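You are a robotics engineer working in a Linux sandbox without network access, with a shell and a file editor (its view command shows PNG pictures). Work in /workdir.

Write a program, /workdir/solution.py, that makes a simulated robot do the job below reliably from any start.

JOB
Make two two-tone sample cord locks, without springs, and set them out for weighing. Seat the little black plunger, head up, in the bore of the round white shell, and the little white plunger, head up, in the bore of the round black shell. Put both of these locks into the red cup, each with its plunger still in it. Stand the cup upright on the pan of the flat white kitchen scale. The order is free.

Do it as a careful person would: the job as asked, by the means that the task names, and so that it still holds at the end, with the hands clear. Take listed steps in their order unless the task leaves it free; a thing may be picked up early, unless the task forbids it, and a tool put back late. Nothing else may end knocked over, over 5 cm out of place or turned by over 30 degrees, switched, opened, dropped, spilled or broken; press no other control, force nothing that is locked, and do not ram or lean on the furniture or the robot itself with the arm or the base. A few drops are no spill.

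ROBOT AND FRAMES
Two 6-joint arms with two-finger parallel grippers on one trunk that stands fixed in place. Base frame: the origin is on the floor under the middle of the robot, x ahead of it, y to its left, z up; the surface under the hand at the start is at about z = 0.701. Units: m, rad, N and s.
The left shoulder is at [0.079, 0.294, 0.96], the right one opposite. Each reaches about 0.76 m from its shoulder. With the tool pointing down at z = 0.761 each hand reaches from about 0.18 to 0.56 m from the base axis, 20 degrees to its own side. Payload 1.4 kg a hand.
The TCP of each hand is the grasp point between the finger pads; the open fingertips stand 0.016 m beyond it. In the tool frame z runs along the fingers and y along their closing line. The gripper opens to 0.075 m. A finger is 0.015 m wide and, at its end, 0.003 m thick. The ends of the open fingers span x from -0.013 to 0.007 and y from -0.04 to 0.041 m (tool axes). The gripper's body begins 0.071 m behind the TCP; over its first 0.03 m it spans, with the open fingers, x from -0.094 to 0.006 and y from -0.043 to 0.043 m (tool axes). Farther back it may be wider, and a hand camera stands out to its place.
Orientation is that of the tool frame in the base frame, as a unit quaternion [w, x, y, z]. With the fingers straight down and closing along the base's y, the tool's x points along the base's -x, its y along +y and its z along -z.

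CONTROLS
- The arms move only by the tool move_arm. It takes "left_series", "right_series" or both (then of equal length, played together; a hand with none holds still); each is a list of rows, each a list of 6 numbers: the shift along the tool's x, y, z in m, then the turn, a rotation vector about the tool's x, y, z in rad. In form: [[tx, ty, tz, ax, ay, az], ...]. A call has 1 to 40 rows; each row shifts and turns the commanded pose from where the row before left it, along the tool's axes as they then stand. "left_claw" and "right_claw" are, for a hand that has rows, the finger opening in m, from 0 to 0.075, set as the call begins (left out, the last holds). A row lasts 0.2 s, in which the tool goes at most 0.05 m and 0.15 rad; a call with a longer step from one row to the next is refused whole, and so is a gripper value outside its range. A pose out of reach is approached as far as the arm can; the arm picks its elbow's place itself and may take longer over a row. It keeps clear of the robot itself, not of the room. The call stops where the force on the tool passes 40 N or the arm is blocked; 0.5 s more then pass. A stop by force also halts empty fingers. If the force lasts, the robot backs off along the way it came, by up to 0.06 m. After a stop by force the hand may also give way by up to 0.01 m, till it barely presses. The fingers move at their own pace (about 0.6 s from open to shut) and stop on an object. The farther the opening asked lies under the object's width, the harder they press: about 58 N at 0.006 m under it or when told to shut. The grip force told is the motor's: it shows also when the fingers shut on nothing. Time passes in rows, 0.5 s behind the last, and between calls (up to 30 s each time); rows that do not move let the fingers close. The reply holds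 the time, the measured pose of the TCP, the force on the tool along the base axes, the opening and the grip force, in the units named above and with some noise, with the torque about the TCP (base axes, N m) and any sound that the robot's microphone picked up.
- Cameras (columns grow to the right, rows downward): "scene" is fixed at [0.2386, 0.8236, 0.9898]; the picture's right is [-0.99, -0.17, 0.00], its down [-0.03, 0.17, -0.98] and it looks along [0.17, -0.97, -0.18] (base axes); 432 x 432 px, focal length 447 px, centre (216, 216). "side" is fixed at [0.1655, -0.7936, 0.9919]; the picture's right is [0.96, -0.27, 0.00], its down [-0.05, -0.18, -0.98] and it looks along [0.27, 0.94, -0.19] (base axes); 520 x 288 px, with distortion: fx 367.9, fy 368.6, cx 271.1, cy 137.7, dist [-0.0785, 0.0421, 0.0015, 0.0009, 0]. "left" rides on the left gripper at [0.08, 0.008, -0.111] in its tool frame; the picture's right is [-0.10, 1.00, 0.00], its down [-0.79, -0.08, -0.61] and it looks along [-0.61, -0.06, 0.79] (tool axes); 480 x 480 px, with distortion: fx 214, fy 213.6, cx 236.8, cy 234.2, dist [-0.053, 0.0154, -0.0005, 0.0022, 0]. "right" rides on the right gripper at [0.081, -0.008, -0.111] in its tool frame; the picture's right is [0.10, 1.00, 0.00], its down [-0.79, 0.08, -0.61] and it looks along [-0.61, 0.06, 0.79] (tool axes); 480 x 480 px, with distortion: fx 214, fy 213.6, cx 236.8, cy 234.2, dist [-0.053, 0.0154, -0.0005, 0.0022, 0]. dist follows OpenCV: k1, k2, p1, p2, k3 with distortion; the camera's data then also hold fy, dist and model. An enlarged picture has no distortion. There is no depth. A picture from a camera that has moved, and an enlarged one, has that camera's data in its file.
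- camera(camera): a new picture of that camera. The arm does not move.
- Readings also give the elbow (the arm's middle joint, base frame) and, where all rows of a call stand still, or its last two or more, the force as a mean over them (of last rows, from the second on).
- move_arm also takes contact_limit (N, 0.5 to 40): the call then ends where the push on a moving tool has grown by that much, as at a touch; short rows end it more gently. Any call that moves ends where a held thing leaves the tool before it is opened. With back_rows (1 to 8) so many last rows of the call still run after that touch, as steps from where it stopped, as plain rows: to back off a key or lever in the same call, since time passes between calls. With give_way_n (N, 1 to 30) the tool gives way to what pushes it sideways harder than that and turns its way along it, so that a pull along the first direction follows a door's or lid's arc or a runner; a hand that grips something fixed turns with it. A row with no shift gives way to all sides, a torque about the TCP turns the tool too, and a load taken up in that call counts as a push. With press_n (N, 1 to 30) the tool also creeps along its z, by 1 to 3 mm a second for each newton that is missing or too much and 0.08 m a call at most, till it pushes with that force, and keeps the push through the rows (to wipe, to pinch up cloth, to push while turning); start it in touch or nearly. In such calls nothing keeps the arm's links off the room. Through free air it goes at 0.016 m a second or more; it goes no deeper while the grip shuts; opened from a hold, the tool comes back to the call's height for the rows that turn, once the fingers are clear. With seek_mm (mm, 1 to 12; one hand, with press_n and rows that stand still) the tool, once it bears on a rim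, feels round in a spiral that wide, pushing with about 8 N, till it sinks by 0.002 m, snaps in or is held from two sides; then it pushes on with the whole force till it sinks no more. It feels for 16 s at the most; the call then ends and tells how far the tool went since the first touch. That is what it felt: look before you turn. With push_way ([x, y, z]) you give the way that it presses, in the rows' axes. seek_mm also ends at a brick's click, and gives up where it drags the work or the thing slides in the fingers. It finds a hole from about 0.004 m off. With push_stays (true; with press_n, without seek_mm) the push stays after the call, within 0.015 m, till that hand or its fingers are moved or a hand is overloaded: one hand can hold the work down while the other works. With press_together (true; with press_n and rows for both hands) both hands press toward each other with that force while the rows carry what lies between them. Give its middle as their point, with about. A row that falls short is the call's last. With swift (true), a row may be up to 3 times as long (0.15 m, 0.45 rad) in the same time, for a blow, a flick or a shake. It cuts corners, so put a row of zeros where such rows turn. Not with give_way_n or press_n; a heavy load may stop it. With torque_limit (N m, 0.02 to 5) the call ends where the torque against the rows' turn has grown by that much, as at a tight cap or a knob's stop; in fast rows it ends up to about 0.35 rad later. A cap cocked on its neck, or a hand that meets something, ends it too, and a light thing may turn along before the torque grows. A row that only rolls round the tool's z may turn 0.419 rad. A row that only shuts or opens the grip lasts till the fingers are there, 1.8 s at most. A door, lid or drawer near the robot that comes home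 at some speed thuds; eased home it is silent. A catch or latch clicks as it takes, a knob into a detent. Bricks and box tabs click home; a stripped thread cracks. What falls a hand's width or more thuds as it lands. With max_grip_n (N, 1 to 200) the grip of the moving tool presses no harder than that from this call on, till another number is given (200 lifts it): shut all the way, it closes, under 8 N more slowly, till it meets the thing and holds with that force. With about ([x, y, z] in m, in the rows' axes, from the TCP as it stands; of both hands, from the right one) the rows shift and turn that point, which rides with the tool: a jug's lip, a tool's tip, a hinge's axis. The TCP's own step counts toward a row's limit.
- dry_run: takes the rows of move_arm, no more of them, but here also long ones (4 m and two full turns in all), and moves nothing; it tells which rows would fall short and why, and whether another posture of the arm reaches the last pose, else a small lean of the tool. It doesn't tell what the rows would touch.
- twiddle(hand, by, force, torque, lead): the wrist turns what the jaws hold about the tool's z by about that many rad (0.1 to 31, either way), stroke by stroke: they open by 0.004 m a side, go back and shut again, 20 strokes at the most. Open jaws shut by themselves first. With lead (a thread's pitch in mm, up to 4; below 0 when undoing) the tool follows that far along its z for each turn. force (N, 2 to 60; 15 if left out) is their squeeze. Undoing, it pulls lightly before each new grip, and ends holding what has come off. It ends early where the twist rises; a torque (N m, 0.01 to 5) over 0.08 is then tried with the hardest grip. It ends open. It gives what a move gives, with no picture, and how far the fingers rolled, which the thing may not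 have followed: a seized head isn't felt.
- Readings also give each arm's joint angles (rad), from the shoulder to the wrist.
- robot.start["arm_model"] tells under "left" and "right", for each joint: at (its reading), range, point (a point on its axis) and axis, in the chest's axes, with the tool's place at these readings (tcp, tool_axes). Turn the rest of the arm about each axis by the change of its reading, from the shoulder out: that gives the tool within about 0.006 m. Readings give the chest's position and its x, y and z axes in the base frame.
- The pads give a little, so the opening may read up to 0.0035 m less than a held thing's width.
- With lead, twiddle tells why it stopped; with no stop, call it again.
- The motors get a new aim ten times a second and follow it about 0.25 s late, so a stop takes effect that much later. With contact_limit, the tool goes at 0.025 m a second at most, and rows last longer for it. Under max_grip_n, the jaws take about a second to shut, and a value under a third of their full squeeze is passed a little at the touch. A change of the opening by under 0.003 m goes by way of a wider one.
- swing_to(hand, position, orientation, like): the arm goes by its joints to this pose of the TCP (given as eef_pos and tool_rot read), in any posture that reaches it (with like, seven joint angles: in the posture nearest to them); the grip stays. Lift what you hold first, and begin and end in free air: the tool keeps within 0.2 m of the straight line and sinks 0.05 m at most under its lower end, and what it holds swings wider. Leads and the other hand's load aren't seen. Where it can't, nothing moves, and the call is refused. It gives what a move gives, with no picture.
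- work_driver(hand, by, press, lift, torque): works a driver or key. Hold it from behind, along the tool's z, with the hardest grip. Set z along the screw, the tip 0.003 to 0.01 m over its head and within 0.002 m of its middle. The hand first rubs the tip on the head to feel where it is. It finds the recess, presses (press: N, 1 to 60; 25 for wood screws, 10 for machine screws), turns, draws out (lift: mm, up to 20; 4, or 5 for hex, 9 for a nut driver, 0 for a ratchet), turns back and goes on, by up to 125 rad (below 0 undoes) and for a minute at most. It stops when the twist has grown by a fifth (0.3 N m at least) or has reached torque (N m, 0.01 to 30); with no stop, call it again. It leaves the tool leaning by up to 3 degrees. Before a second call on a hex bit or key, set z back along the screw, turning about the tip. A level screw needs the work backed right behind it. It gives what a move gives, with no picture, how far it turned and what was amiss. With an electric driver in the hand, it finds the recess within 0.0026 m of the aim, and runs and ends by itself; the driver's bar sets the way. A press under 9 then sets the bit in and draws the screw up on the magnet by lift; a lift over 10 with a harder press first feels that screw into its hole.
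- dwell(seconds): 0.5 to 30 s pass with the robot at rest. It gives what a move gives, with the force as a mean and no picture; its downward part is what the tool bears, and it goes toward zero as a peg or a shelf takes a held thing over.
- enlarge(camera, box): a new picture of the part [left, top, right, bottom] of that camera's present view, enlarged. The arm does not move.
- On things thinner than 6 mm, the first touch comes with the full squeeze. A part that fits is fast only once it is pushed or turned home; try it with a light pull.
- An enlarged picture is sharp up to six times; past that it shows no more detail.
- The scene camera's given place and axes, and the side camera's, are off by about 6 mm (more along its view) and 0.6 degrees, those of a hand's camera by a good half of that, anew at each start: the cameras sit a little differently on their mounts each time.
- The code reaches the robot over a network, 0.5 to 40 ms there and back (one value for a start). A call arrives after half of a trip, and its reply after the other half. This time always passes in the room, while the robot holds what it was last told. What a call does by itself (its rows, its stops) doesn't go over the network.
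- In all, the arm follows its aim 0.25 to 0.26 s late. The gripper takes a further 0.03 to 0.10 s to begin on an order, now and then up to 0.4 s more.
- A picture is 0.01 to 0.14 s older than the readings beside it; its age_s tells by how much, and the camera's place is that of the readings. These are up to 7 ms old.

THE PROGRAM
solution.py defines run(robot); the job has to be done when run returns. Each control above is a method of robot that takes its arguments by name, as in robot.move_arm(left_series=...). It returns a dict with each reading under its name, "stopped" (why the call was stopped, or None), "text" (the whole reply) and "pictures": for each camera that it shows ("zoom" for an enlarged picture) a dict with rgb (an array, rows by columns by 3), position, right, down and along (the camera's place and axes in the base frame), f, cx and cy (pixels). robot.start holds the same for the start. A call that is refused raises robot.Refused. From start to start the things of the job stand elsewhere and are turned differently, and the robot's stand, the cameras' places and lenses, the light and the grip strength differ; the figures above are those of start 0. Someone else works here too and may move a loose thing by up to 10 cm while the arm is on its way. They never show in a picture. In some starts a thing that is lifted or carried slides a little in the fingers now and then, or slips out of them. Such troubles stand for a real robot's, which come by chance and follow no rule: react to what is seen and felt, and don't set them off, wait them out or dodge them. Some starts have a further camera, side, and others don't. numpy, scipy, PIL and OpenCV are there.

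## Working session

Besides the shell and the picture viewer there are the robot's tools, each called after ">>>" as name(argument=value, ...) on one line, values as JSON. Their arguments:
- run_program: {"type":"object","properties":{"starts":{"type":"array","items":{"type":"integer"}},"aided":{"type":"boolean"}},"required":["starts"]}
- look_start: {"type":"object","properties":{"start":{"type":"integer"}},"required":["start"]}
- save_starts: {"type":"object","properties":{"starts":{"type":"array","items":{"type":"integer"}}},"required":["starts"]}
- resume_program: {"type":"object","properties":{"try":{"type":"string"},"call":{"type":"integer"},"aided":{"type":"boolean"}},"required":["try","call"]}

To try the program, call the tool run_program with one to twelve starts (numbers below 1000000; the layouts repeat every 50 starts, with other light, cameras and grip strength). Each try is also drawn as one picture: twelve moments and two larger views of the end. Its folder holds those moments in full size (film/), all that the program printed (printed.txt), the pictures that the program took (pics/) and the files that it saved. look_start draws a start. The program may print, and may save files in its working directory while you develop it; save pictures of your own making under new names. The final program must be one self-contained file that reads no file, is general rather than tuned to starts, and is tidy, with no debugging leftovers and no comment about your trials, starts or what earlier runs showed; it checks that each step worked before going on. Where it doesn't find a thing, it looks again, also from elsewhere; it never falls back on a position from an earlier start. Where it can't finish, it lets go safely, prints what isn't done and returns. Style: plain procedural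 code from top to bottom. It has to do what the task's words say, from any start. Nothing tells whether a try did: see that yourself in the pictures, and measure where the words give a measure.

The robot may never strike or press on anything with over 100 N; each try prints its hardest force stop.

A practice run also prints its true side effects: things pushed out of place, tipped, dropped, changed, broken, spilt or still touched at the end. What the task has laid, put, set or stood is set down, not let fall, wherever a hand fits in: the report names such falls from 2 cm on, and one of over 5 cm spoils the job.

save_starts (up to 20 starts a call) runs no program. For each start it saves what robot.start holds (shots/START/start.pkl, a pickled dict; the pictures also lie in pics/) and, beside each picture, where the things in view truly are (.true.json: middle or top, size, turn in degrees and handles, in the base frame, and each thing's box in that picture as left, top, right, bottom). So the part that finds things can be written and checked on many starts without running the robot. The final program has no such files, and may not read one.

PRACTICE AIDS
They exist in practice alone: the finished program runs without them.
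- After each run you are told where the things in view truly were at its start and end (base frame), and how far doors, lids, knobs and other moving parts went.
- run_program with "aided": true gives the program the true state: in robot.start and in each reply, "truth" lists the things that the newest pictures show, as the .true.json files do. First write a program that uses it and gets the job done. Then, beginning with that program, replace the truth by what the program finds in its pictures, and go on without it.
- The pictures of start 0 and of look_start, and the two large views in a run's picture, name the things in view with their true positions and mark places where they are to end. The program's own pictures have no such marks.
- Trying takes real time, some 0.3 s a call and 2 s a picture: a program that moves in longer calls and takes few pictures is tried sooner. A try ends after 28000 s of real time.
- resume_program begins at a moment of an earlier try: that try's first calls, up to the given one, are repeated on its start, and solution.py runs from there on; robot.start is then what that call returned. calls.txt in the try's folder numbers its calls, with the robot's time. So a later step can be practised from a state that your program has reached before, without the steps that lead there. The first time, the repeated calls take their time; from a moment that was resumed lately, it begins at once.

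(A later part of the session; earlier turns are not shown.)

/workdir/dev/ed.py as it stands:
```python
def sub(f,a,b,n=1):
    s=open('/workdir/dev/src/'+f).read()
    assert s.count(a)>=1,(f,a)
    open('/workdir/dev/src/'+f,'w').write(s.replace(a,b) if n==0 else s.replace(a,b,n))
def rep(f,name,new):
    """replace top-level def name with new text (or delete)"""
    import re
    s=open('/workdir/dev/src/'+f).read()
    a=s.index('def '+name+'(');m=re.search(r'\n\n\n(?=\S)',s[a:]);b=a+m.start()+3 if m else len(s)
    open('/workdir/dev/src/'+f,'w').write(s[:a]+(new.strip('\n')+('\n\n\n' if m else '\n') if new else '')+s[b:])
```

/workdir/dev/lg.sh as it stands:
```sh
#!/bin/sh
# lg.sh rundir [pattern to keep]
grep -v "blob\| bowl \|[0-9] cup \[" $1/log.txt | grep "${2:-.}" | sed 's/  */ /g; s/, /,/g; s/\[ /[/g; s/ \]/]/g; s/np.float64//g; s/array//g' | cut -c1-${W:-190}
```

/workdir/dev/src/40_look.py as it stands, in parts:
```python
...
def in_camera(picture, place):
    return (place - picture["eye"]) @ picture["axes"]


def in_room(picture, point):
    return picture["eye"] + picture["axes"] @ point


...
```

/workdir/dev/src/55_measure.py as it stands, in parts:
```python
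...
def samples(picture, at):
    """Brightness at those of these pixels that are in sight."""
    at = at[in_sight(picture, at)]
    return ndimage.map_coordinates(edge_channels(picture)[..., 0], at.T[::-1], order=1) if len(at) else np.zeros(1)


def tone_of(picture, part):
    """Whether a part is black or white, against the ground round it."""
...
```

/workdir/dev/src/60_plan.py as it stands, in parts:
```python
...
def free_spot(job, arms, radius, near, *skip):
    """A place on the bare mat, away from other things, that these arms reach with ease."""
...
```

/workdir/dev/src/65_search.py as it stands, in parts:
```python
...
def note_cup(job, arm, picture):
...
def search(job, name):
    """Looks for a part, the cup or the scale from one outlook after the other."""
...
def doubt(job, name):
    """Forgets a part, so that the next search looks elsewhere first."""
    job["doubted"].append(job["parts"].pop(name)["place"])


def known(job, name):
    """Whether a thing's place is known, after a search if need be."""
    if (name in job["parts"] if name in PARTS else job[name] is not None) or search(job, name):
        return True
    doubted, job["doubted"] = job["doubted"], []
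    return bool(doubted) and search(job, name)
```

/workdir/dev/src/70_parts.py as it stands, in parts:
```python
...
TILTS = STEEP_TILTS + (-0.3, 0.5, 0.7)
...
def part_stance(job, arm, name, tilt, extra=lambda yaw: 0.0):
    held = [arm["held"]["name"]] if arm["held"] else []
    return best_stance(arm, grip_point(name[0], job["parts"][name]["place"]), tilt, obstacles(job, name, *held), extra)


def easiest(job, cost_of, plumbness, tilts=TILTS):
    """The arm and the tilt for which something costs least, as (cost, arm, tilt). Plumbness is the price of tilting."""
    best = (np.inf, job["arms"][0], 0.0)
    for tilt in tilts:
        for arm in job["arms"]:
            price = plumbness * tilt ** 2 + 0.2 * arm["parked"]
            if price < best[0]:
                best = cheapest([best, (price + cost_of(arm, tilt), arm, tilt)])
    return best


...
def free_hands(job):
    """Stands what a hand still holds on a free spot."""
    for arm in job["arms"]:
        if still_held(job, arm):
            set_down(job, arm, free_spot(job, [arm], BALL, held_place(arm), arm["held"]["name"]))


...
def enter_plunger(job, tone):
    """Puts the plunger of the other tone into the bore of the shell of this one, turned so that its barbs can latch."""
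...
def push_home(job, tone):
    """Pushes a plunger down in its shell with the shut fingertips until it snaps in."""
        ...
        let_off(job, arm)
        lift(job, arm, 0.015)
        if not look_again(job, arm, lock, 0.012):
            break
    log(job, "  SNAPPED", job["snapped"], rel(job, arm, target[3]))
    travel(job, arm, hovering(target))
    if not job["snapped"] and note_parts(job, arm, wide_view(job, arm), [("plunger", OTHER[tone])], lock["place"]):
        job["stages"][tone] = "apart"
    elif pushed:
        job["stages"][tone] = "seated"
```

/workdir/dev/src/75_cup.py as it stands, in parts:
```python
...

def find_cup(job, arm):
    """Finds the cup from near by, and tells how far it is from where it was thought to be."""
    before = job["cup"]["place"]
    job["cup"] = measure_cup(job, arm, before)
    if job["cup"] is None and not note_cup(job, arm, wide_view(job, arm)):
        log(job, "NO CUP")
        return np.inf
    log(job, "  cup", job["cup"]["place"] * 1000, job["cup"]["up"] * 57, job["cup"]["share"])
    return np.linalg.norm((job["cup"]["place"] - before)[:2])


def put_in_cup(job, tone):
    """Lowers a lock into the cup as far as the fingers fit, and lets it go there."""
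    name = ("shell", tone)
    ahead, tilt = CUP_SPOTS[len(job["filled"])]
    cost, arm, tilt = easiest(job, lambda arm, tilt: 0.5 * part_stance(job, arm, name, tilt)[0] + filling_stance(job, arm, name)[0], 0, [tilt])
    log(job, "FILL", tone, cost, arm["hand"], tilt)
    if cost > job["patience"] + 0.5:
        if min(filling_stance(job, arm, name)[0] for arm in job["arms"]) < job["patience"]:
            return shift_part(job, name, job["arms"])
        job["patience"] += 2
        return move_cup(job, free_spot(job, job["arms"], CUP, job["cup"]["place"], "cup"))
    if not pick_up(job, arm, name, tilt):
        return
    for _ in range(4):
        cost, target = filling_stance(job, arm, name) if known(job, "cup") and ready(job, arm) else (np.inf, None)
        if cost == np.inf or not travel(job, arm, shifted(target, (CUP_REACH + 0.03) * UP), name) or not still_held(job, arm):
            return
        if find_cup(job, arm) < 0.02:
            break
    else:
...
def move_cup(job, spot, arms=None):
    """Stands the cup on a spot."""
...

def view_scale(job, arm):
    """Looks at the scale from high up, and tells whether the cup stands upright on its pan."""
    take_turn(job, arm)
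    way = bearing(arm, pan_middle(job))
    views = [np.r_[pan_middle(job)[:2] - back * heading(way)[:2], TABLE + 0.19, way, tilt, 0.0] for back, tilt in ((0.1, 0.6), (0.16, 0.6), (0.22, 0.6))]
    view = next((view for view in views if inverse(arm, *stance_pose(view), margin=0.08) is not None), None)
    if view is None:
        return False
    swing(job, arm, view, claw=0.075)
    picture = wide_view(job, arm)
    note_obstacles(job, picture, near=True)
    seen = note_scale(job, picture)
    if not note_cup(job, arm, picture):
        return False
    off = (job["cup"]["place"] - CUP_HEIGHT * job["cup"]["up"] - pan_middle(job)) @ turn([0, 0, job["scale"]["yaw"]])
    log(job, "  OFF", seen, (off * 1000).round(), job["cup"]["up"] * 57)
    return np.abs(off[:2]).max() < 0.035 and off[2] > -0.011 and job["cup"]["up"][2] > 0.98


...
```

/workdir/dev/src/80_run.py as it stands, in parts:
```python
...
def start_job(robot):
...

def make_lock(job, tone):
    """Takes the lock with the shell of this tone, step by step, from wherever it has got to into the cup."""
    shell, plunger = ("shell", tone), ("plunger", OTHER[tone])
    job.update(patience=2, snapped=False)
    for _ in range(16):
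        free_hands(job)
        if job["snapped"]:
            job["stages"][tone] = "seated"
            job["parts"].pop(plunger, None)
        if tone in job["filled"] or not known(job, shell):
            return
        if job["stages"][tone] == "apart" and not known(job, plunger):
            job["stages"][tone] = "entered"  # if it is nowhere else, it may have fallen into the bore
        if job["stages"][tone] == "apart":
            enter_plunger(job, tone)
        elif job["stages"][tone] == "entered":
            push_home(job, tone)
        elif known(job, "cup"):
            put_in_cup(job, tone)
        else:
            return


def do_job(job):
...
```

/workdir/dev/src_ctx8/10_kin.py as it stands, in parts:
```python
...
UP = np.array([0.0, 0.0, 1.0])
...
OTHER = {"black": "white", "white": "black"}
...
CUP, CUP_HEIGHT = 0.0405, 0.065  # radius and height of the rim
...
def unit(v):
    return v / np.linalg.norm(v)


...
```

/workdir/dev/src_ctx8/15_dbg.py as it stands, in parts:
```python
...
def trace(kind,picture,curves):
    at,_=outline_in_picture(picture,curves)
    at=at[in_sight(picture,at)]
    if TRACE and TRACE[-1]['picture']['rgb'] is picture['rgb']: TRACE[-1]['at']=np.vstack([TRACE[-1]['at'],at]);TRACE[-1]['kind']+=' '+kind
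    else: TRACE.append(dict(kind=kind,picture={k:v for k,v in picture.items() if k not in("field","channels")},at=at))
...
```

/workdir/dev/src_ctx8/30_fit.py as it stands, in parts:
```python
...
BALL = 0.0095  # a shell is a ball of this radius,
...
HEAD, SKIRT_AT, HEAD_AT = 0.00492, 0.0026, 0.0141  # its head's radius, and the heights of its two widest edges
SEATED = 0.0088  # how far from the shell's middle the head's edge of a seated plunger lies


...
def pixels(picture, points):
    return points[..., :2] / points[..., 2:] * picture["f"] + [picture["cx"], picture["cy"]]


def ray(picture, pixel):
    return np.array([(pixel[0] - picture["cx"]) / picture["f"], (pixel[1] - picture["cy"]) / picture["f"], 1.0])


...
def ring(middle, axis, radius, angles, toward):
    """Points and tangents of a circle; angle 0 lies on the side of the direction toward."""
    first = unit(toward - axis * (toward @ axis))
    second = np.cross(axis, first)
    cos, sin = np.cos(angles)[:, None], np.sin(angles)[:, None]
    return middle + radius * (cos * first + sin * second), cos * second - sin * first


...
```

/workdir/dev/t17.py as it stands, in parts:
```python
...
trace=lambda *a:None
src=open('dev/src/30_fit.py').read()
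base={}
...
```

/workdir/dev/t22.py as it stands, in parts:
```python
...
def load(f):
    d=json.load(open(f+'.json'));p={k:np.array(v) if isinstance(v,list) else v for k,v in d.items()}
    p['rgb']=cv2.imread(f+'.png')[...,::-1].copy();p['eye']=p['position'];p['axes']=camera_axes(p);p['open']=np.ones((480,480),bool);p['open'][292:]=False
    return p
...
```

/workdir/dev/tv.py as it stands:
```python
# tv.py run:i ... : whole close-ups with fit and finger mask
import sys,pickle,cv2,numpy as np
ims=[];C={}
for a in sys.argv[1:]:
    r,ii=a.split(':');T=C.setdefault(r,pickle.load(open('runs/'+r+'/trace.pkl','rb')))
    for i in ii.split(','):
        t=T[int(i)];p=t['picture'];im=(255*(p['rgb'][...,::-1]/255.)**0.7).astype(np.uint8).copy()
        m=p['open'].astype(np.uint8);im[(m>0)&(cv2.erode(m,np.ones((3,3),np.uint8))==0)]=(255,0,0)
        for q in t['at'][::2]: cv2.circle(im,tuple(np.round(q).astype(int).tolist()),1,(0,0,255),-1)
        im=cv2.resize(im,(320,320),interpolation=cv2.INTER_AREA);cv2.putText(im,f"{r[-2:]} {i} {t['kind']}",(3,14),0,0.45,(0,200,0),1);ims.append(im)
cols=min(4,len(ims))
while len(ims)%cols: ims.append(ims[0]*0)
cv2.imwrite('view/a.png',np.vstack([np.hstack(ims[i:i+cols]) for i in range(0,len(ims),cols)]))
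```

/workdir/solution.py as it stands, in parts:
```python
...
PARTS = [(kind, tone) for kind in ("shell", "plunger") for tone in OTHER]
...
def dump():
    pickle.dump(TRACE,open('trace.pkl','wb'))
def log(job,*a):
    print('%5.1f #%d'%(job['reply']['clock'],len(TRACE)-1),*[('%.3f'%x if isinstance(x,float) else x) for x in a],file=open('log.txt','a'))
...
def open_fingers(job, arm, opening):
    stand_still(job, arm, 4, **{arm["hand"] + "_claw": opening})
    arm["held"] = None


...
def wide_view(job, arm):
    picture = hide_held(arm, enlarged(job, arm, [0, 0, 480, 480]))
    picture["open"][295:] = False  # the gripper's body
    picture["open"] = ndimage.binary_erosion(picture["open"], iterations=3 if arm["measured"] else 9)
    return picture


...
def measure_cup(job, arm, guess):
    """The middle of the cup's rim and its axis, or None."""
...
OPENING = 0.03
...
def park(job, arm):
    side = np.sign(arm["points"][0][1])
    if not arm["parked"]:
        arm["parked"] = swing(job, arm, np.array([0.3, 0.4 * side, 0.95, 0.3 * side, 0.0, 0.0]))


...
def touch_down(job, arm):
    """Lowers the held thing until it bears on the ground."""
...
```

```bash
cd /workdir; cat dev/lib.py; cat >> dev/src/55_measure.py <<'E'


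def bore_shade(picture, place):
    """How bright the mouth of a shell's bore is against the shell round it."""
    middle, axis = in_camera(picture, place), UP @ picture["axes"]
    mouth, wall = (samples(picture, pixels(picture, ring(middle + height * axis, axis, radius, np.linspace(-reach, reach, 30), -middle)[0]))
                   for height, radius, reach in ((0.0088, 0.003, np.pi), (0.0058, 0.0075, 2.0)))
    return (np.median(mouth) + 5) / (np.median(wall) + 5)
E
cat > dev/t43.py <<'E'
exec(open('/workdir/dev/lib.py').read())
import glob,pickle,re
R=[]
for r in sorted(glob.glob('/workdir/runs/04[45]*')):
    T=pickle.load(open(r+'/trace.pkl','rb'))
    for i,t in enumerate(T):
        m=re.match(r'shell (\d\.\d+)$',t['kind'])
        if not m or len(t['at'])<110: continue
        p=t['picture'];d=np.array([unit(ray(p,a)) for a in t['at']])
        w=np.linalg.lstsq(d[:80],np.ones(80),rcond=None)[0]
        dist=BALL/np.sqrt(1-1/(w@w));mid=unit(w)*dist
        if dist>0.2: continue
        bare=abs(d[-1]@w-1)>1e-5
        place=in_room(p,mid);part=dict(place=place,up=UP,kind='shell');tone=tone_of(p,part)
        R.append((tone,bare,bore_shade(p,place),part['ratio'],r[-12:],i))
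for tone in('black','white'):
  for bare in(True,False):
    x=sorted([r for r in R if r[0]==tone and r[1]==bare],key=lambda r:r[2]);v=np.array([r[2] for r in x])
    print(tone,'bare' if bare else 'lock',len(v),np.percentile(v,[0,5,25,50,75,95,100]).round(2),[(r[4],r[5],round(r[2],2)) for r in x[:3]+x[-3:]])
E
python3 dev/t43.py
```

```text
import pickle,glob,time,sys,os
for f in sorted(glob.glob('/workdir/dev/src/[1-8]*.py')): exec(open(f).read())
np.set_printoptions(linewidth=200,suppress=True,precision=2)
def draw(z,curves,w=100,k=2,hidden=None,gamma=1.0,at0=None):
    at,_=outline_in_picture(z,curves);c=(at.mean(0) if at0 is None else np.array(at0)).round().astype(int).clip(0,479)
    a=cv2.copyMakeBorder(z['rgb'][...,::-1],w,w,w,w,0)[c[1]:c[1]+2*w,c[0]:c[0]+2*w]
    a=(255*(a/255.)**gamma).astype(np.uint8)
    a=cv2.resize(a,None,fx=k,fy=k,interpolation=cv2.INTER_CUBIC)
    if hidden is not None: at=at[~hidden(at)]
    for p in at[::2]: cv2.circle(a,tuple(np.round((p-c+w+0.5)*k-0.5).astype(int)),0,(0,0,255),-1)
    return a
def sheet(ims,cols,name='view/a.png'):
    ims=list(ims)
    while len(ims)%cols: ims.append(ims[0]*0)
    cv2.imwrite(name,np.vstack([np.hstack(ims[i:i+cols]) for i in range(0,len(ims),cols)]))
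black bare 48 [0.19 0.24 0.26 0.33 0.38 4.19 6.29] [('045_start206', 44, np.float32(0.19)), ('/044_start12', 43, np.float32(0.21)), ('/044_start11', 29, np.float32(0.23)), ('045_start327', 34, np.float32(5.16)), ('045_start327', 36, np.float32(5.95)), ('045_start327', 35, np.float32(6.29))]
black lock 78 [1.97 2.31 3.03 3.3  3.53 3.96 5.77] [('/044_start10', 71, np.float32(1.97)), ('/044_start12', 53, np.float32(2.16)), ('/044_start10', 70, np.float32(2.25)), ('045_start327', 67, np.float32(4.08)), ('045_start327', 68, np.float32(4.99)), ('045_start327', 69, np.float32(5.77))]
white bare 48 [0.41 0.43 0.5  0.54 0.66 1.38 2.22] [('045_start111', 52, np.float32(0.41)), ('/044_start11', 60, np.float32(0.42)), ('045_start111', 56, np.float32(0.43)), ('045_start327', 77, np.float32(1.44)), ('045_start327', 78, np.float32(1.55)), ('045_start327', 86, np.float32(2.22))]
white lock 66 [0.17 0.2  0.24 0.27 0.34 0.41 0.58] [('045_start327', 111, np.float32(0.17)), ('045_start415', 86, np.float32(0.17)), ('045_start415', 90, np.float32(0.18)), ('045_start206', 106, np.float32(0.55)), ('045_start206', 104, np.float32(0.57)), ('045_start206', 105, np.float32(0.58))]
```

```bash
cd /workdir; python3 dev/tv.py 045_start111:52 044_start11:60 045_start206:105,104 045_start327:35,77,86,111
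```

```text
(no output)
```

View /workdir/view/a.png

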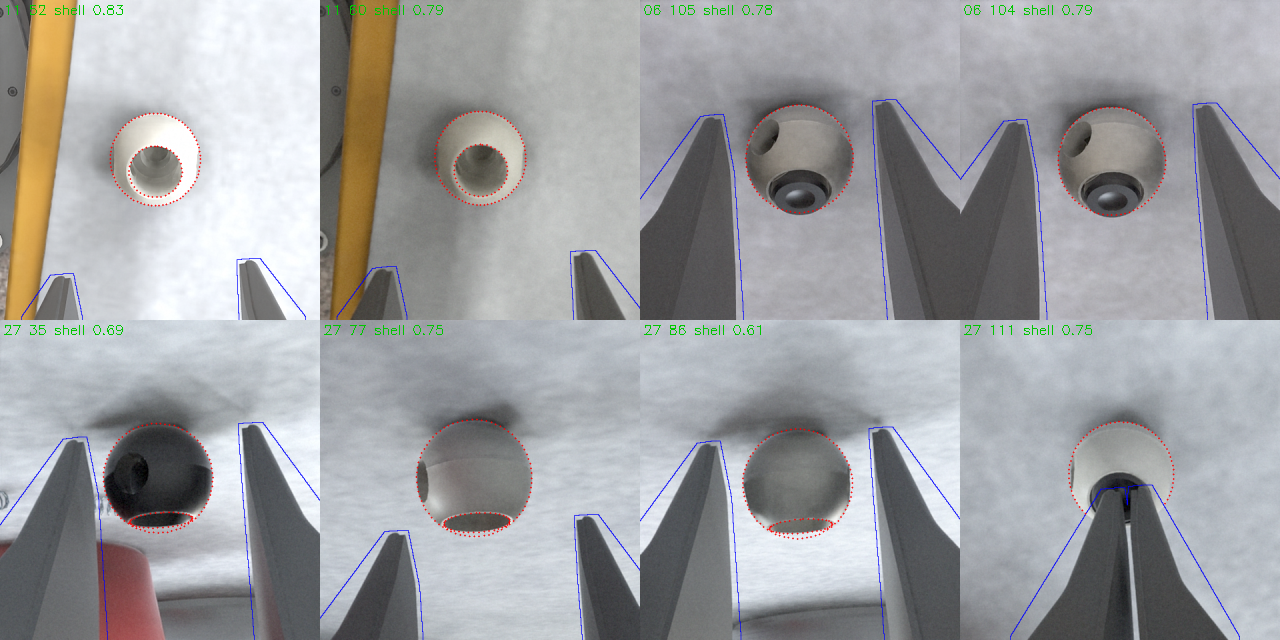

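```bash
cd /workdir/dev; python3 - <<'E'
exec(open('ed.py').read())
rep('55_measure.py','bore_shade','')
s=open('src/55_measure.py').read().rstrip('\n')+'\n';open('src/55_measure.py','w').write(s)
sub('30_fit.py','''SEATED = 0.0088  # how far from the shell's middle the head's edge of a seated plunger lies
''','')
sub('70_parts.py','''    elif pushed:
        job["stages"][tone] = "seated"''','''    elif not job["snapped"]:
        arm["failed"].append(target)
        job["pushes"] += pushed''')
rep('80_run.py','make_lock','''
def at_hand(job, name):
    """Whether a part is found, and where a hand can get at it. The cup is moved if it stands in the way."""
    for _ in range(3):
        if not known(job, name):
            break
        if any(part_stance(job, arm, name, tilt)[0] < np.inf for tilt in TILTS for arm in job["arms"]):
            return True
        if np.linalg.norm((job["parts"][name]["place"] - job["cup"]["place"])[:2]) < 2 * CUP:
            clear_cup(job)
        else:
            doubt(job, name)
    return False


def make_lock(job, tone):
    """Takes the lock with the shell of this tone, step by step, from wherever it has got to into the cup."""
    shell, plunger = ("shell", tone), ("plunger", OTHER[tone])
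    job.update(patience=2, snapped=False, pushes=0)
    for _ in range(16):
        if job["snapped"] or job["pushes"] == 2:
            job["stages"][tone] = "latched" if job["snapped"] else "pushed"
            job["parts"].pop(plunger, None)
        if not known(job, "cup"):
            return
        free_hands(job)
        if tone in job["filled"] or not at_hand(job, shell):
            return
        if job["stages"][tone] == "apart" and not known(job, plunger):
            job["stages"][tone] = "entered"  # if it is nowhere else, it may have fallen into the bore
        if job["stages"][tone] == "entered":
            push_home(job, tone)
        elif job["stages"][tone] != "apart":
            put_in_cup(job, tone)
        elif at_hand(job, plunger):
            enter_plunger(job, tone)
        else:
            return
''')
sub('75_cup.py','''def view_scale''','''def clear_cup(job):
    """Stands the cup where both hands reach it with ease."""
    move_cup(job, free_spot(job, job["arms"], CUP, job["cup"]["place"], "cup"))


def view_scale''')
sub('75_cup.py','''return move_cup(job, free_spot(job, job["arms"], CUP, job["cup"]["place"], "cup"))''','return clear_cup(job)')
sub('75_cup.py','''        move_cup(job, free_spot(job, job["arms"], CUP, job["cup"]["place"], "cup"))
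        return False''','''        clear_cup(job)
        return False''')
sub('80_run.py','''    for arm in job["arms"]:
        if arm["held"]:
            touch_down''','''    for arm in job["arms"]:
        if arm["held"]:
            touch_down''')
E
cat src/80_run.py | sed -n '1,200p' | grep -n "cup" ; grep -n 'job\["cup"\]' src/*.py | wc -l
```

```text
9:           "filled": {},  # the locks in the cup, by their shells' tones, and where in it they stand
18:    """Whether a part is found, and where a hand can get at it. The cup is moved if it stands in the way."""
24:        if np.linalg.norm((job["parts"][name]["place"] - job["cup"]["place"])[:2]) < 2 * CUP:
25:            clear_cup(job)
32:    """Takes the lock with the shell of this tone, step by step, from wherever it has got to into the cup."""
39:        if not known(job, "cup"):
49:            put_in_cup(job, tone)
62:        if known(job, "cup"):
63:            look_into_cup(job)
67:        if not job["weighed"] and known(job, "cup") and known(job, "scale"):
68:            job["weighed"] = cup_to_scale(job)
86:            print(f"Not done: the lock with the {tone} shell is not seen in the cup.")
88:        print("Not done: the cup is not seen to stand on the scale's pan.")
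28
```

```bash
cd /workdir/dev; python3 - <<'E'
exec(open('ed.py').read())
rep('75_cup.py','find_cup','''
def find_cup(job, arm):
    """Finds the cup from near by, and tells how far it is from where it was thought to be."""
    before = job["cup"]["place"]
    job["cup"] = measure_cup(job, arm, before) or job["cup"] | {"lost": True}
    if "lost" in job["cup"] and not note_cup(job, arm, wide_view(job, arm)):
        log(job, "NO CUP")
        return np.inf
    log(job, "  cup", job["cup"]["place"] * 1000, job["cup"]["up"] * 57, job["cup"]["share"])
    return np.linalg.norm((job["cup"]["place"] - before)[:2])
''')
sub('65_search.py','''    if (name in job["parts"] if name in PARTS else job[name] is not None) or search(job, name):
        return True''','''    thing = job["parts"].get(name) if name in PARTS else job[name]
    if thing is not None and "lost" not in thing or search(job, name):
        return True''')
rep('80_run.py','run','''
def let_go(job):
    """Sets down what the hands still hold, and takes them out of the way."""
    for arm in job["arms"]:
        if arm["held"] and arm["held"]["name"] == "cup":
            touch_down(job, arm)
            open_fingers(job, arm, OPENING)
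    free_hands(job)
    for arm in job["arms"]:
        park(job, arm)


def run(robot):
    job = start_job(robot)
    try:
        do_job(job)
    except robot.Refused as refusal:
        print("The robot refused a move:", refusal)
    except TimeoutError: print("CAP"); return  # DBG
    finally: dump()  # DBG
    let_go(job)
    for tone in OTHER:
        if job["stages"][tone] != "latched":
            print(f"Not done: the {OTHER[tone]} plunger was not heard to latch in the {tone} shell.")
        if tone not in job["filled"]:
            print(f"Not done: the lock with the {tone} shell is not seen in the cup.")
    if not job["weighed"]:
        print("Not done: the cup is not seen to stand on the scale's pan.")
''')
E
cd ..; dev/mk.sh dev/none.py; python3 dev/chk.py; grep -n "def free_hands" -A6 solution.py
```

```text
unused: ['time', 'run']
1469:def free_hands(job):
1470-    """Stands what a hand still holds on a free spot."""
1471-    for arm in job["arms"]:
1472-        if still_held(job, arm):
1473-            set_down(job, arm, free_spot(job, [arm], BALL, held_place(arm), arm["held"]["name"]))
1474-
1475-
```

>>> run_program(starts=[516,327,17,18,19,20], aided=true)

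```text
start 516: the program ran to its end; ended at 347 s after 287 calls; force stops 0; side effects: none; picture: runs/046_start516/film.png
truly, at the start (base frame, m): cord lock plunger middle [0.352, -0.087, 0.709], turned 111.0 degrees; shell bore top [0.282, 0.296, 0.702], turned 45.0 degrees; cord lock plunger middle [0.339, 0.126, 0.709], turned 121.0 degrees; shell bore top [0.336, 0.253, 0.702], turned 66.0 degrees; cord lock shell middle [0.336, 0.253, 0.709], turned 66.0 degrees; red cup for rejects middle [0.46, 0.19, 0.734], turned -90.0 degrees; cord lock shell middle [0.282, 0.296, 0.709], turned 45.0 degrees; kitchen scale pan top [0.658, 0.16, 0.719], turned -90.0 degrees; captive push button middle [0.459, 0.35, 0.724], slid to -0.0 (shut 0.0, open 0.003); cord lock middle [0.463, 0.376, 0.718], turned 151.0 degrees; cord lock middle [0.459, 0.35, 0.717], turned -157.0 degrees; cord lock middle [0.477, 0.398, 0.718], turned -66.0 degrees; cord lock middle [0.458, 0.329, 0.718], turned 20.0 degrees; cord lock middle [0.482, 0.374, 0.718], turned 180.0 degrees; captive push button middle [0.5, 0.383, 0.724], slid to -0.0 (shut 0.0, open 0.003); cord lock middle [0.489, 0.348, 0.718], turned 122.0 degrees
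truly, at the end (base frame, m): cord lock plunger middle [0.64, 0.166, 0.733], turned 47.0 degrees; shell bore top [0.639, 0.166, 0.724], turned -33.0 degrees; cord lock plunger middle [0.664, 0.159, 0.733], turned 96.0 degrees; shell bore top [0.664, 0.159, 0.724], turned 99.0 degrees; cord lock shell middle [0.664, 0.159, 0.731], turned 99.0 degrees; red cup for rejects middle [0.65, 0.164, 0.752], turned -100.0 degrees; cord lock shell middle [0.639, 0.166, 0.731], turned -33.0 degrees; kitchen scale pan top [0.658, 0.16, 0.719], turned -90.0 degrees; cord lock middle [0.463, 0.376, 0.718], turned 151.0 degrees; cord lock middle [0.459, 0.35, 0.717], turned -157.0 degrees; cord lock middle [0.458, 0.329, 0.718], turned 20.0 degrees; cord lock middle [0.477, 0.398, 0.718], turned -66.0 degrees; cord lock middle [0.482, 0.374, 0.718], turned 180.0 degrees; captive push button middle [0.5, 0.383, 0.724], slid to -0.0 (shut 0.0, open 0.003); cord lock middle [0.473, 0.309, 0.718], turned -3.0 degrees; cord lock middle [0.489, 0.348, 0.718], turned 122.0 degrees
truly, parts that move: captive push button slides from 0 (shut) to 3 (open) mm: -0 at the start, -0 to -0 on the way, -0 at the end; kitchen scale tare button slides from 0 (shut) to 2 (open) mm: -0 at the start, -0 to -0 on the way, -0 at the end
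Not done: the black plunger was not heard to latch in the white shell.

start 327: the program ran to its end; ended at 491 s after 350 calls; force stops 0; side effects: none; picture: runs/046_start327/film.png
truly, at the start (base frame, m): cord lock plunger middle [0.521, 0.161, 0.709], turned -60.0 degrees; shell bore top [0.59, 0.117, 0.702], turned 47.0 degrees; cord lock plunger middle [0.471, 0.176, 0.709], turned -91.0 degrees; shell bore top [0.567, 0.031, 0.702], turned 177.0 degrees; cord lock shell middle [0.567, 0.031, 0.709], turned 177.0 degrees; red cup for rejects middle [0.64, -0.06, 0.734], turned 180.0 degrees; cord lock shell middle [0.59, 0.117, 0.709], turned 47.0 degrees; kitchen scale pan top [0.61, -0.258, 0.719], turned 180.0 degrees; plastic box middle [0.35, -0.141, 0.74], turned -147.0 degrees; bowl of soapy water middle [0.138, -0.225, 0.725], turned 180.0 degrees; kitchen scale tare button middle [0.555, -0.154, 0.72], slid to -0.0 (shut 0.0, open 0.002); parts scoop middle [0.04, -0.33, 0.715], turned -100.0 degrees
truly, at the end (base frame, m): cord lock plunger middle [0.611, -0.252, 0.733], turned -109.0 degrees; shell bore top [0.611, -0.252, 0.724], turned 70.0 degrees; cord lock plunger middle [0.632, -0.27, 0.733], turned 164.0 degrees; shell bore top [0.632, -0.27, 0.724], turned 165.0 degrees; cord lock shell middle [0.632, -0.27, 0.731], turned 165.0 degrees; red cup for rejects middle [0.617, -0.258, 0.752], turned 142.0 degrees; cord lock shell middle [0.611, -0.252, 0.731], turned 70.0 degrees; kitchen scale pan top [0.61, -0.258, 0.719], turned 180.0 degrees; captive push button middle [0.285, -0.457, 0.712], slid to -0.0 (shut 0.0, open 0.003); cord lock middle [0.283, -0.464, 0.713], turned -145.0 degrees; cord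 lock middle [0.311, -0.467, 0.713], turned 55.0 degrees; cord lock middle [0.246, -0.468, 0.713], turned 128.0 degrees; captive push button middle [0.245, -0.476, 0.712], slid to -0.0 (shut 0.0, open 0.003); captive push button middle [0.201, -0.455, 0.712], slid to -0.0 (shut 0.0, open 0.003); yellow tray for finished locks middle [0.26, -0.49, 0.717], turned 178.0 degrees; cord lock middle [0.202, -0.463, 0.713], turned -38.0 degrees
truly, parts that move: kitchen scale tare button slides from 0 (shut) to 2 (open) mm: -0 at the start, -0 to -0 on the way, -0 at the end; captive push button slides from 0 (shut) to 3 (open) mm: -0 at the start, -0 to -0 on the way, -0 at the end

start 17: the program ran to its end; ended at 300 s after 267 calls; force stops 0; side effects: none; picture: runs/046_start17/film.png
truly, at the start (base frame, m): cord lock plunger middle [0.288, -0.057, 0.709], turned -177.0 degrees; shell bore top [0.236, 0.139, 0.702], turned -72.0 degrees; cord lock plunger middle [0.224, -0.101, 0.709], turned -81.0 degrees; shell bore top [0.354, 0.049, 0.702], turned -52.0 degrees; cord lock shell middle [0.354, 0.049, 0.709], turned -52.0 degrees; red cup for rejects middle [0.46, 0.14, 0.734], turned -90.0 degrees; cord lock shell middle [0.236, 0.139, 0.709], turned -72.0 degrees; kitchen scale pan top [0.658, 0.11, 0.719], turned -90.0 degrees; captive push button middle [0.459, 0.3, 0.724], slid to -0.0 (shut 0.0, open 0.003); cord lock middle [0.458, 0.279, 0.718], turned 20.0 degrees; cord lock middle [0.473, 0.259, 0.718], turned -3.0 degrees; cord lock middle [0.459, 0.3, 0.717], turned -157.0 degrees; cord lock middle [0.463, 0.326, 0.718], turned 151.0 degrees; cord lock middle [0.491, 0.259, 0.718], turned -14.0 degrees; cord lock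 middle [0.489, 0.298, 0.718], turned 122.0 degrees; cord lock middle [0.482, 0.324, 0.718], turned 180.0 degrees
truly, at the end (base frame, m): cord lock plunger middle [0.638, 0.122, 0.733], turned 162.0 degrees; shell bore top [0.638, 0.122, 0.724], turned -18.0 degrees; cord lock plunger middle [0.663, 0.12, 0.733], turned -31.0 degrees; shell bore top [0.663, 0.12, 0.724], turned -33.0 degrees; cord lock shell middle [0.663, 0.12, 0.731], turned -33.0 degrees; red cup for rejects middle [0.646, 0.118, 0.752], turned -96.0 degrees; cord lock shell middle [0.638, 0.122, 0.731], turned -18.0 degrees; kitchen scale pan top [0.658, 0.11, 0.719], turned -90.0 degrees; cord lock middle [0.463, 0.326, 0.718], turned 151.0 degrees; cord lock middle [0.477, 0.348, 0.718], turned -66.0 degrees; cord lock middle [0.459, 0.3, 0.717], turned -157.0 degrees; cord lock middle [0.458, 0.279, 0.718], turned 20.0 degrees; cord lock middle [0.482, 0.324, 0.718], turned 180.0 degrees; captive push button middle [0.5, 0.333, 0.724], slid to -0.0 (shut 0.0, open 0.003); cord lock middle [0.5, 0.333, 0.717], turned 16.0 degrees; cord lock middle [0.489, 0.298, 0.718], turned 122.0 degrees
truly, parts that move: captive push button slides from 0 (shut) to 3 (open) mm: -0 at the start, -0 to -0 on the way, -0 at the end; kitchen scale tare button slides from 0 (shut) to 2 (open) mm: -0 at the start, -0 to -0 on the way, -0 at the end

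start 18: the program ran to its end; ended at 355 s after 295 calls; force stops 0; side effects: none; picture: runs/046_start18/film.png
truly, at the start (base frame, m): cord lock plunger middle [0.248, 0.003, 0.709], turned 90.0 degrees; shell bore top [0.346, 0.115, 0.702], turned -3.0 degrees; cord lock plunger middle [0.352, -0.114, 0.709], turned -66.0 degrees; shell bore top [0.361, -0.057, 0.702], turned -22.0 degrees; cord lock shell middle [0.361, -0.057, 0.709], turned -22.0 degrees; red cup for rejects middle [0.436, 0.099, 0.734], turned 178.0 degrees; cord lock shell middle [0.346, 0.115, 0.709], turned -3.0 degrees; kitchen scale pan top [0.658, 0.06, 0.719], turned -90.0 degrees; plastic box middle [0.541, -0.2, 0.74], turned -57.0 degrees; captive push button middle [0.459, 0.25, 0.724], slid to -0.0 (shut 0.0, open 0.003); cord lock middle [0.458, 0.229, 0.718], turned 20.0 degrees; cord lock middle [0.473, 0.209, 0.718], turned -3.0 degrees; cord lock middle [0.459, 0.25, 0.717], turned -157.0 degrees; cord lock middle [0.463, 0.276, 0.718], turned 151.0 degrees; captive push button middle [0.46, 0.283, 0.717], slid to -0.0 (shut 0.0, open 0.003); cord lock middle [0.491, 0.209, 0.718], turned -14.0 degrees
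truly, at the end (base frame, m): cord lock plunger middle [0.63, 0.064, 0.733], turned 171.0 degrees; shell bore top [0.63, 0.064, 0.724], turned -4.0 degrees; cord lock plunger middle [0.657, 0.062, 0.733], turned 23.0 degrees; shell bore top [0.657, 0.062, 0.724], turned 15.0 degrees; cord lock shell middle [0.657, 0.062, 0.731], turned 15.0 degrees; red cup for rejects middle [0.637, 0.061, 0.752], turned 180.0 degrees; cord lock shell middle [0.63, 0.064, 0.731], turned -4.0 degrees; kitchen scale pan top [0.658, 0.06, 0.719], turned -90.0 degrees; captive push button middle [0.46, 0.283, 0.717], slid to -0.0 (shut 0.0, open 0.003); cord lock middle [0.477, 0.298, 0.718], turned -66.0 degrees; cord lock middle [0.463, 0.276, 0.718], turned 151.0 degrees; captive push button middle [0.483, 0.303, 0.716], slid to -0.0 (shut 0.0, open 0.003); captive push button middle [0.459, 0.25, 0.724], slid to -0.0 (shut 0.0, open 0.003); cord lock middle [0.459, 0.25, 0.717], turned -157.0 degrees; cord lock middle [0.482, 0.274, 0.718], turned 180.0 degrees; captive push button middle [0.5, 0.283, 0.724], slid to -0.0 (shut 0.0, open 0.003)
truly, parts that move: captive push button slides from 0 (shut) to 3 (open) mm: -0 at the start, -0 to -0 on the way, -0 at the end; kitchen scale tare button slides from 0 (shut) to 2 (open) mm: -0 at the start, -0 to -0 on the way, -0 at the end

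start 19: the program ran to its end; ended at 400 s after 315 calls; force stops 0; side effects: none; picture: runs/046_start19/film.png
truly, at the start (base frame, m): cord lock plunger middle [0.337, -0.12, 0.709], turned -81.0 degrees; shell bore top [0.268, 0.169, 0.702], turned -119.0 degrees; cord lock plunger middle [0.307, 0.01, 0.709], turned 49.0 degrees; shell bore top [0.41, 0.182, 0.702], turned -5.0 degrees; cord lock shell middle [0.41, 0.182, 0.709], turned -5.0 degrees; red cup for rejects middle [0.51, 0.14, 0.734], turned -90.0 degrees; cord lock shell middle [0.268, 0.169, 0.709], turned -119.0 degrees; kitchen scale pan top [0.708, 0.11, 0.719], turned -90.0 degrees; cord lock middle [0.508, 0.279, 0.718], turned 20.0 degrees; cord lock middle [0.509, 0.301, 0.717], turned -157.0 degrees; cord lock middle [0.523, 0.259, 0.718], turned -3.0 degrees; cord lock middle [0.513, 0.326, 0.718], turned 151.0 degrees; cord lock middle [0.532, 0.324, 0.718], turned 180.0 degrees; cord lock middle [0.541, 0.259, 0.718], turned -14.0 degrees; cord lock middle [0.539, 0.298, 0.718], turned 122.0 degrees; cord lock middle [0.527, 0.348, 0.718], turned -66.0 degrees
truly, at the end (base frame, m): cord lock plunger middle [0.685, 0.112, 0.733], turned -100.0 degrees; shell bore top [0.685, 0.112, 0.724], turned -95.0 degrees; shell bore top [0.71, 0.115, 0.735], turned 27.0 degrees; cord lock shell middle [0.707, 0.12, 0.733], turned 27.0 degrees; red cup for rejects middle [0.695, 0.109, 0.752], turned -97.0 degrees; cord lock shell middle [0.685, 0.112, 0.731], turned -95.0 degrees; kitchen scale pan top [0.708, 0.11, 0.719], turned -90.0 degrees; cord lock middle [0.513, 0.326, 0.718], turned 151.0 degrees; cord lock middle [0.527, 0.348, 0.718], turned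 -66.0 degrees; cord lock middle [0.509, 0.301, 0.717], turned -157.0 degrees; cord lock middle [0.508, 0.279, 0.718], turned 20.0 degrees; cord lock middle [0.532, 0.324, 0.718], turned 180.0 degrees; cord lock middle [0.539, 0.298, 0.718], turned 122.0 degrees; cord lock middle [0.55, 0.333, 0.717], turned 16.0 degrees; cord lock middle [0.523, 0.259, 0.718], turned -3.0 degrees; cord lock middle [0.561, 0.356, 0.718], turned -26.0 degrees
truly, parts that move: captive push button slides from 0 (shut) to 3 (open) mm: -0 at the start, -0 to -0 on the way, -0 at the end; kitchen scale tare button slides from 0 (shut) to 2 (open) mm: -0 at the start, -0 to -0 on the way, -0 at the end

start 20: the program ran to its end; ended at 390 s after 322 calls; force stops 0; side effects: none; picture: runs/046_start20/film.png
truly, at the start (base frame, m): cord lock plunger middle [0.39, -0.149, 0.709], turned -69.0 degrees; shell bore top [0.374, 0.106, 0.702], turned 153.0 degrees; cord lock plunger middle [0.255, -0.042, 0.709], turned 94.0 degrees; shell bore top [0.228, 0.151, 0.702], turned 52.0 degrees; cord lock shell middle [0.228, 0.151, 0.709], turned 52.0 degrees; red cup for rejects middle [0.46, 0.09, 0.734], turned -90.0 degrees; cord lock shell middle [0.374, 0.106, 0.709], turned 153.0 degrees; kitchen scale pan top [0.658, 0.06, 0.719], turned -90.0 degrees; captive push button middle [0.459, 0.25, 0.724], slid to -0.0 (shut 0.0, open 0.003); cord lock middle [0.458, 0.229, 0.718], turned 20.0 degrees; cord lock middle [0.473, 0.209, 0.718], turned -3.0 degrees; cord lock middle [0.459, 0.25, 0.717], turned -157.0 degrees; cord lock middle [0.491, 0.209, 0.718], turned -14.0 degrees; cord lock middle [0.463, 0.276, 0.718], turned 151.0 degrees; cord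 lock middle [0.489, 0.248, 0.718], turned 122.0 degrees; cord lock middle [0.482, 0.274, 0.718], turned 180.0 degrees
truly, at the end (base frame, m): cord lock plunger middle [0.636, 0.068, 0.733], turned -26.0 degrees; shell bore top [0.636, 0.068, 0.724], turned 156.0 degrees; cord lock plunger middle [0.658, 0.065, 0.733], turned 123.0 degrees; shell bore top [0.658, 0.065, 0.724], turned 125.0 degrees; cord lock shell middle [0.658, 0.065, 0.731], turned 125.0 degrees; red cup for rejects middle [0.642, 0.068, 0.752], turned -91.0 degrees; cord lock shell middle [0.636, 0.068, 0.731], turned 156.0 degrees; kitchen scale pan top [0.658, 0.06, 0.719], turned -90.0 degrees; cord lock middle [0.477, 0.298, 0.718], turned -66.0 degrees; cord lock middle [0.463, 0.276, 0.718], turned 151.0 degrees; cord lock middle [0.459, 0.25, 0.717], turned -157.0 degrees; cord lock middle [0.482, 0.274, 0.718], turned 180.0 degrees; cord lock middle [0.511, 0.306, 0.718], turned -26.0 degrees; cord lock middle [0.458, 0.229, 0.718], turned 20.0 degrees; cord lock middle [0.5, 0.283, 0.717], turned 16.0 degrees; cord lock middle [0.489, 0.248, 0.718], turned 122.0 degrees
truly, parts that move: captive push button slides from 0 (shut) to 3 (open) mm: -0 at the start, -0 to -0 on the way, -0 at the end; kitchen scale tare button slides from 0 (shut) to 2 (open) mm: -0 at the start, -0 to -0 on the way, -0 at the end
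```

```bash
cd /workdir; W=150 dev/lg.sh runs/046_start516 "SEAT\|hole\|OVER\|LET GO\|pushed\|SNAP\|PUSH\|FILL\|heard" | sed -n 1,200p | tail -62
```

```text
116.0 #45 hole shell 0.100 12 rel 40
116.9 #46 hole shell 0.400 69 rel -83
119.4 #47 hole shell 0.400 96 rel -56
119.4 #47 heard: snap
121.5 #47 pushed 5 [5. 0.8 -10.2] T[0 0 -2] t 4 3 d-3
123.4 #48 hole shell 0.200 69 rel -83
123.4 #48 SNAPPED True T[0 0 -2] t 0 0 d-3
124.8 #48 FILL black 0.616 left 0.550
128.4 #49 hole shell 6.600 69 rel -66
129.8 #50 hole shell 3.700 69 rel -66
130.9 #51 hole shell 4.600 69 rel -66
132.5 #52 hole shell 3.800 69 rel -66
137.7 #53 held hole 0.200 75 was -66
147.9 #55 SEAT white [('shell','white'),('plunger','black')] 0.341 1.824 left 0.200
159.7 #56 hole shell 0.200 171 rel 45
162.6 #57 hole shell 1.300 48 rel -71
168.3 #58 hole shell 8.000 48 rel -10
177.9 #61 hole plunger 2.600 111 rel -14
177.9 #61 SEAT white [] 0.344 1.894 left 0.200
190.1 #62 hole plunger 2.700 114 rel -3
191.4 #63 hole plunger 0.100 36 rel -80
192.6 #64 hole plunger 0.200 36 rel -81
194.8 #65 hole plunger 0.100 9 rel 73
196.0 #66 hole plunger 0.700 9 rel 73
197.3 #67 hole plunger 0.400 36 rel -80
202.5 #68 held hole 2.400 -83 was -2
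206.7 #69 hole shell 0.400 48 rel -79
207.9 #70 held hole 1.000 -83 was -83
207.9 #71 hole shell 0.500 48 rel -83
211.9 #73 OVER 1 [0.2 0.9 -2.2] T[-1 1 -17] t 4 0 d81
219.1 #75 LET GO T[0 0 -2] t 0 0 d81
219.1 #75 PUSH ('shell','white') 0.243 left 0.000
222.2 #76 hole shell 0.800 48 rel -88
226.0 #77 hole shell 1.800 45 rel 89
228.1 #78 hole shell 2.100 45 rel 89
230.2 #79 hole shell 0.500 48 rel -88
231.1 #80 hole shell 1.900 45 rel 89
233.0 #81 hole shell 0.600 45 rel 89
235.3 #81 pushed 5 [2.1 -1. -11.3] T[-1 -1 -2] t 1 0 d81
235.3 #82 hole shell 0.400 45 rel 89
237.4 #82 pushed 10 [2. -0.3 -10.6] T[-1 -1 -2] t 1 0 d81
237.4 #83 hole shell 0.900 45 rel 89
239.6 #83 pushed 15 [2.1 -0.3 -9.1] T[-1 -1 -2] t 1 0 d81
241.5 #84 hole shell 2.200 45 rel 89
241.5 #84 SNAPPED False T[1 -1 -2] t 0 0 d81
242.8 #86 PUSH ('shell','white') 0.321 left 0.000
250.2 #87 hole shell 6.900 48 rel 6
254.0 #88 hole shell 6.800 45 rel 4
256.0 #89 hole shell 7.300 45 rel 3
258.1 #89 pushed 5 [-1.6 1.2 -7.7] T[0 0 -2] t 1 0 d81
258.1 #90 hole shell 6.600 48 rel 6
260.2 #90 pushed 10 [-1.5 0.8 -7.5] T[0 0 -2] t 0 0 d81
260.2 #91 hole shell 6.200 48 rel 5
262.4 #91 pushed 15 [-0.5 0.5 -7.6] T[1 1 -2] t 1 0 d81
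264.2 #92 hole shell 6.400 48 rel 5
264.2 #92 SNAPPED False T[1 1 -2] t 0 0 d81
265.6 #93 FILL white 0.843 left 0.270
269.3 #94 hole shell 6.600 48 rel -20
270.5 #95 hole shell 3.300 48 rel -19
271.4 #96 hole shell 0.900 48 rel -20
272.9 #97 hole shell 1.200 48 rel -20
278.1 #98 held hole 3.300 -20 was -20
```

```bash
cd /workdir; W=210 dev/lg.sh runs/046_start19 "FILL\|depth\|TRUTH\|in cup\|sank\|SCALE\|MOVE\|pinch\|OFF\|STOP" | tail -32
```

```text
161.8 #60 TRUTH out pl[337,-120,709]/0 pl[525,135,715]/0 sh[525,135,713]/0 re[510,139,734]/0 sh[268,169,709]/0
214.8 #69 TRUTH lifted pl[337,-120,709]/0 pl[525,135,715]/0 sh[525,135,713]/0 re[510,139,734]/0 sh[272,167,732]/4
219.1 #70 sank 6.231 [327.35 40.49 716.45]
220.2 #70 sank 3.980 [328.41 39.43 712.46]
221.3 #70 sank 0.098 [328.36 39.27 712.37]
222.2 #70 TRUTH down pl[337,-120,709]/0 pl[525,135,715]/0 sh[525,135,713]/0 re[510,139,734]/0 sh[324,47,710]/4
225.3 #70 TRUTH set pl[337,-120,709]/0 pl[525,135,715]/0 sh[525,135,713]/0 re[510,139,734]/0 sh[324,47,709]/0
268.6 #77 TRUTH lifted pl[338,-119,730]/2 sh[525,135,713]/0 re[510,139,734]/0 sh[324,47,709]/0
317.5 #99 FILL white 0.226 left 0.270
329.1 #103 TRUTH lifted pl[326,46,734]/1 sh[525,135,713]/0 re[510,139,734]/0 sh[326,46,731]/1
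335.2 #106 depth [1.1 1.8 -45.1]
335.2 #106 TRUTH low pl[501,141,722]/3 pl[522,134,718]/4 sh[522,134,716]/4 re[506,138,736]/4 sh[501,141,720]/3
338.5 #106 TRUTH out pl[496,141,715]/0 pl[517,133,715]/0 sh[517,133,713]/0 re[503,138,734]/0 sh[496,141,713]/0
345.5 #108 TRUTH peer pl[496,141,715]/0 pl[517,133,715]/0 sh[517,133,713]/0 re[503,138,734]/0 sh[496,141,713]/0
345.5 #108 in cup black 1.555 [18.5 -4. 0.]
345.5 #108 in cup white 0.425 [-2. 4. 0.]
345.5 #108 SCALE 2.855 left [0.68 0.07 0.77 -0.6 0.92 0.16]
362.7 #108 MOVE CUP [0.7 0.1 0.72] 2.867 left [0.51 0.17 0.75 0.24 0.92 -0.16] [0.7 0.14 0.77 0.15 0.92 -0.16]
373.8 #110 pinch miss [0.1 2.8 0.8]
378.8 #110 pinched 5.800
378.8 #110 TRUTH pinched pl[500,135,717]/4 sh[521,145,717]/117 re[505,135,736]/4 sh[500,135,715]/4
380.1 #110 TRUTH cup lifted pl[500,137,762]/4 sh[521,147,762]/117 re[505,137,781]/4 sh[500,137,760]/4
382.5 #111 TRUTH cup over pl[676,114,759]/4 sh[701,124,758]/117 re[685,113,777]/4 sh[676,114,756]/4
384.5 #112 sank 2.925 [697.7 100.57 796.22]
385.6 #112 sank 2.608 [700.09 99.52 793.72]
386.7 #112 sank 4.961 [700.58 99.52 788.82]
387.9 #112 sank -0.130 [703.72 99.55 789.04]
388.8 #112 TRUTH cup down [708. 135. 775.] pl[686,111,737]/5 sh[711,121,737]/118 re[695,109,756]/5 sh[686,111,734]/5
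390.7 #112 TRUTH cup opened [708. 135. 774.] pl[685,112,733]/0 sh[707,120,733]/113 re[695,109,752]/0 sh[685,112,731]/0
391.9 #112 TRUTH cup left [710. 135. 818.] pl[685,112,733]/0 sh[707,120,733]/113 re[695,109,752]/0 sh[685,112,731]/0
392.8 #112 TRUTH cup set pl[685,112,733]/0 sh[707,120,733]/113 re[695,109,752]/0 sh[685,112,731]/0
394.9 #113 OFF True [-12. 1. 3.] [0.08 -0.36 57.]
```

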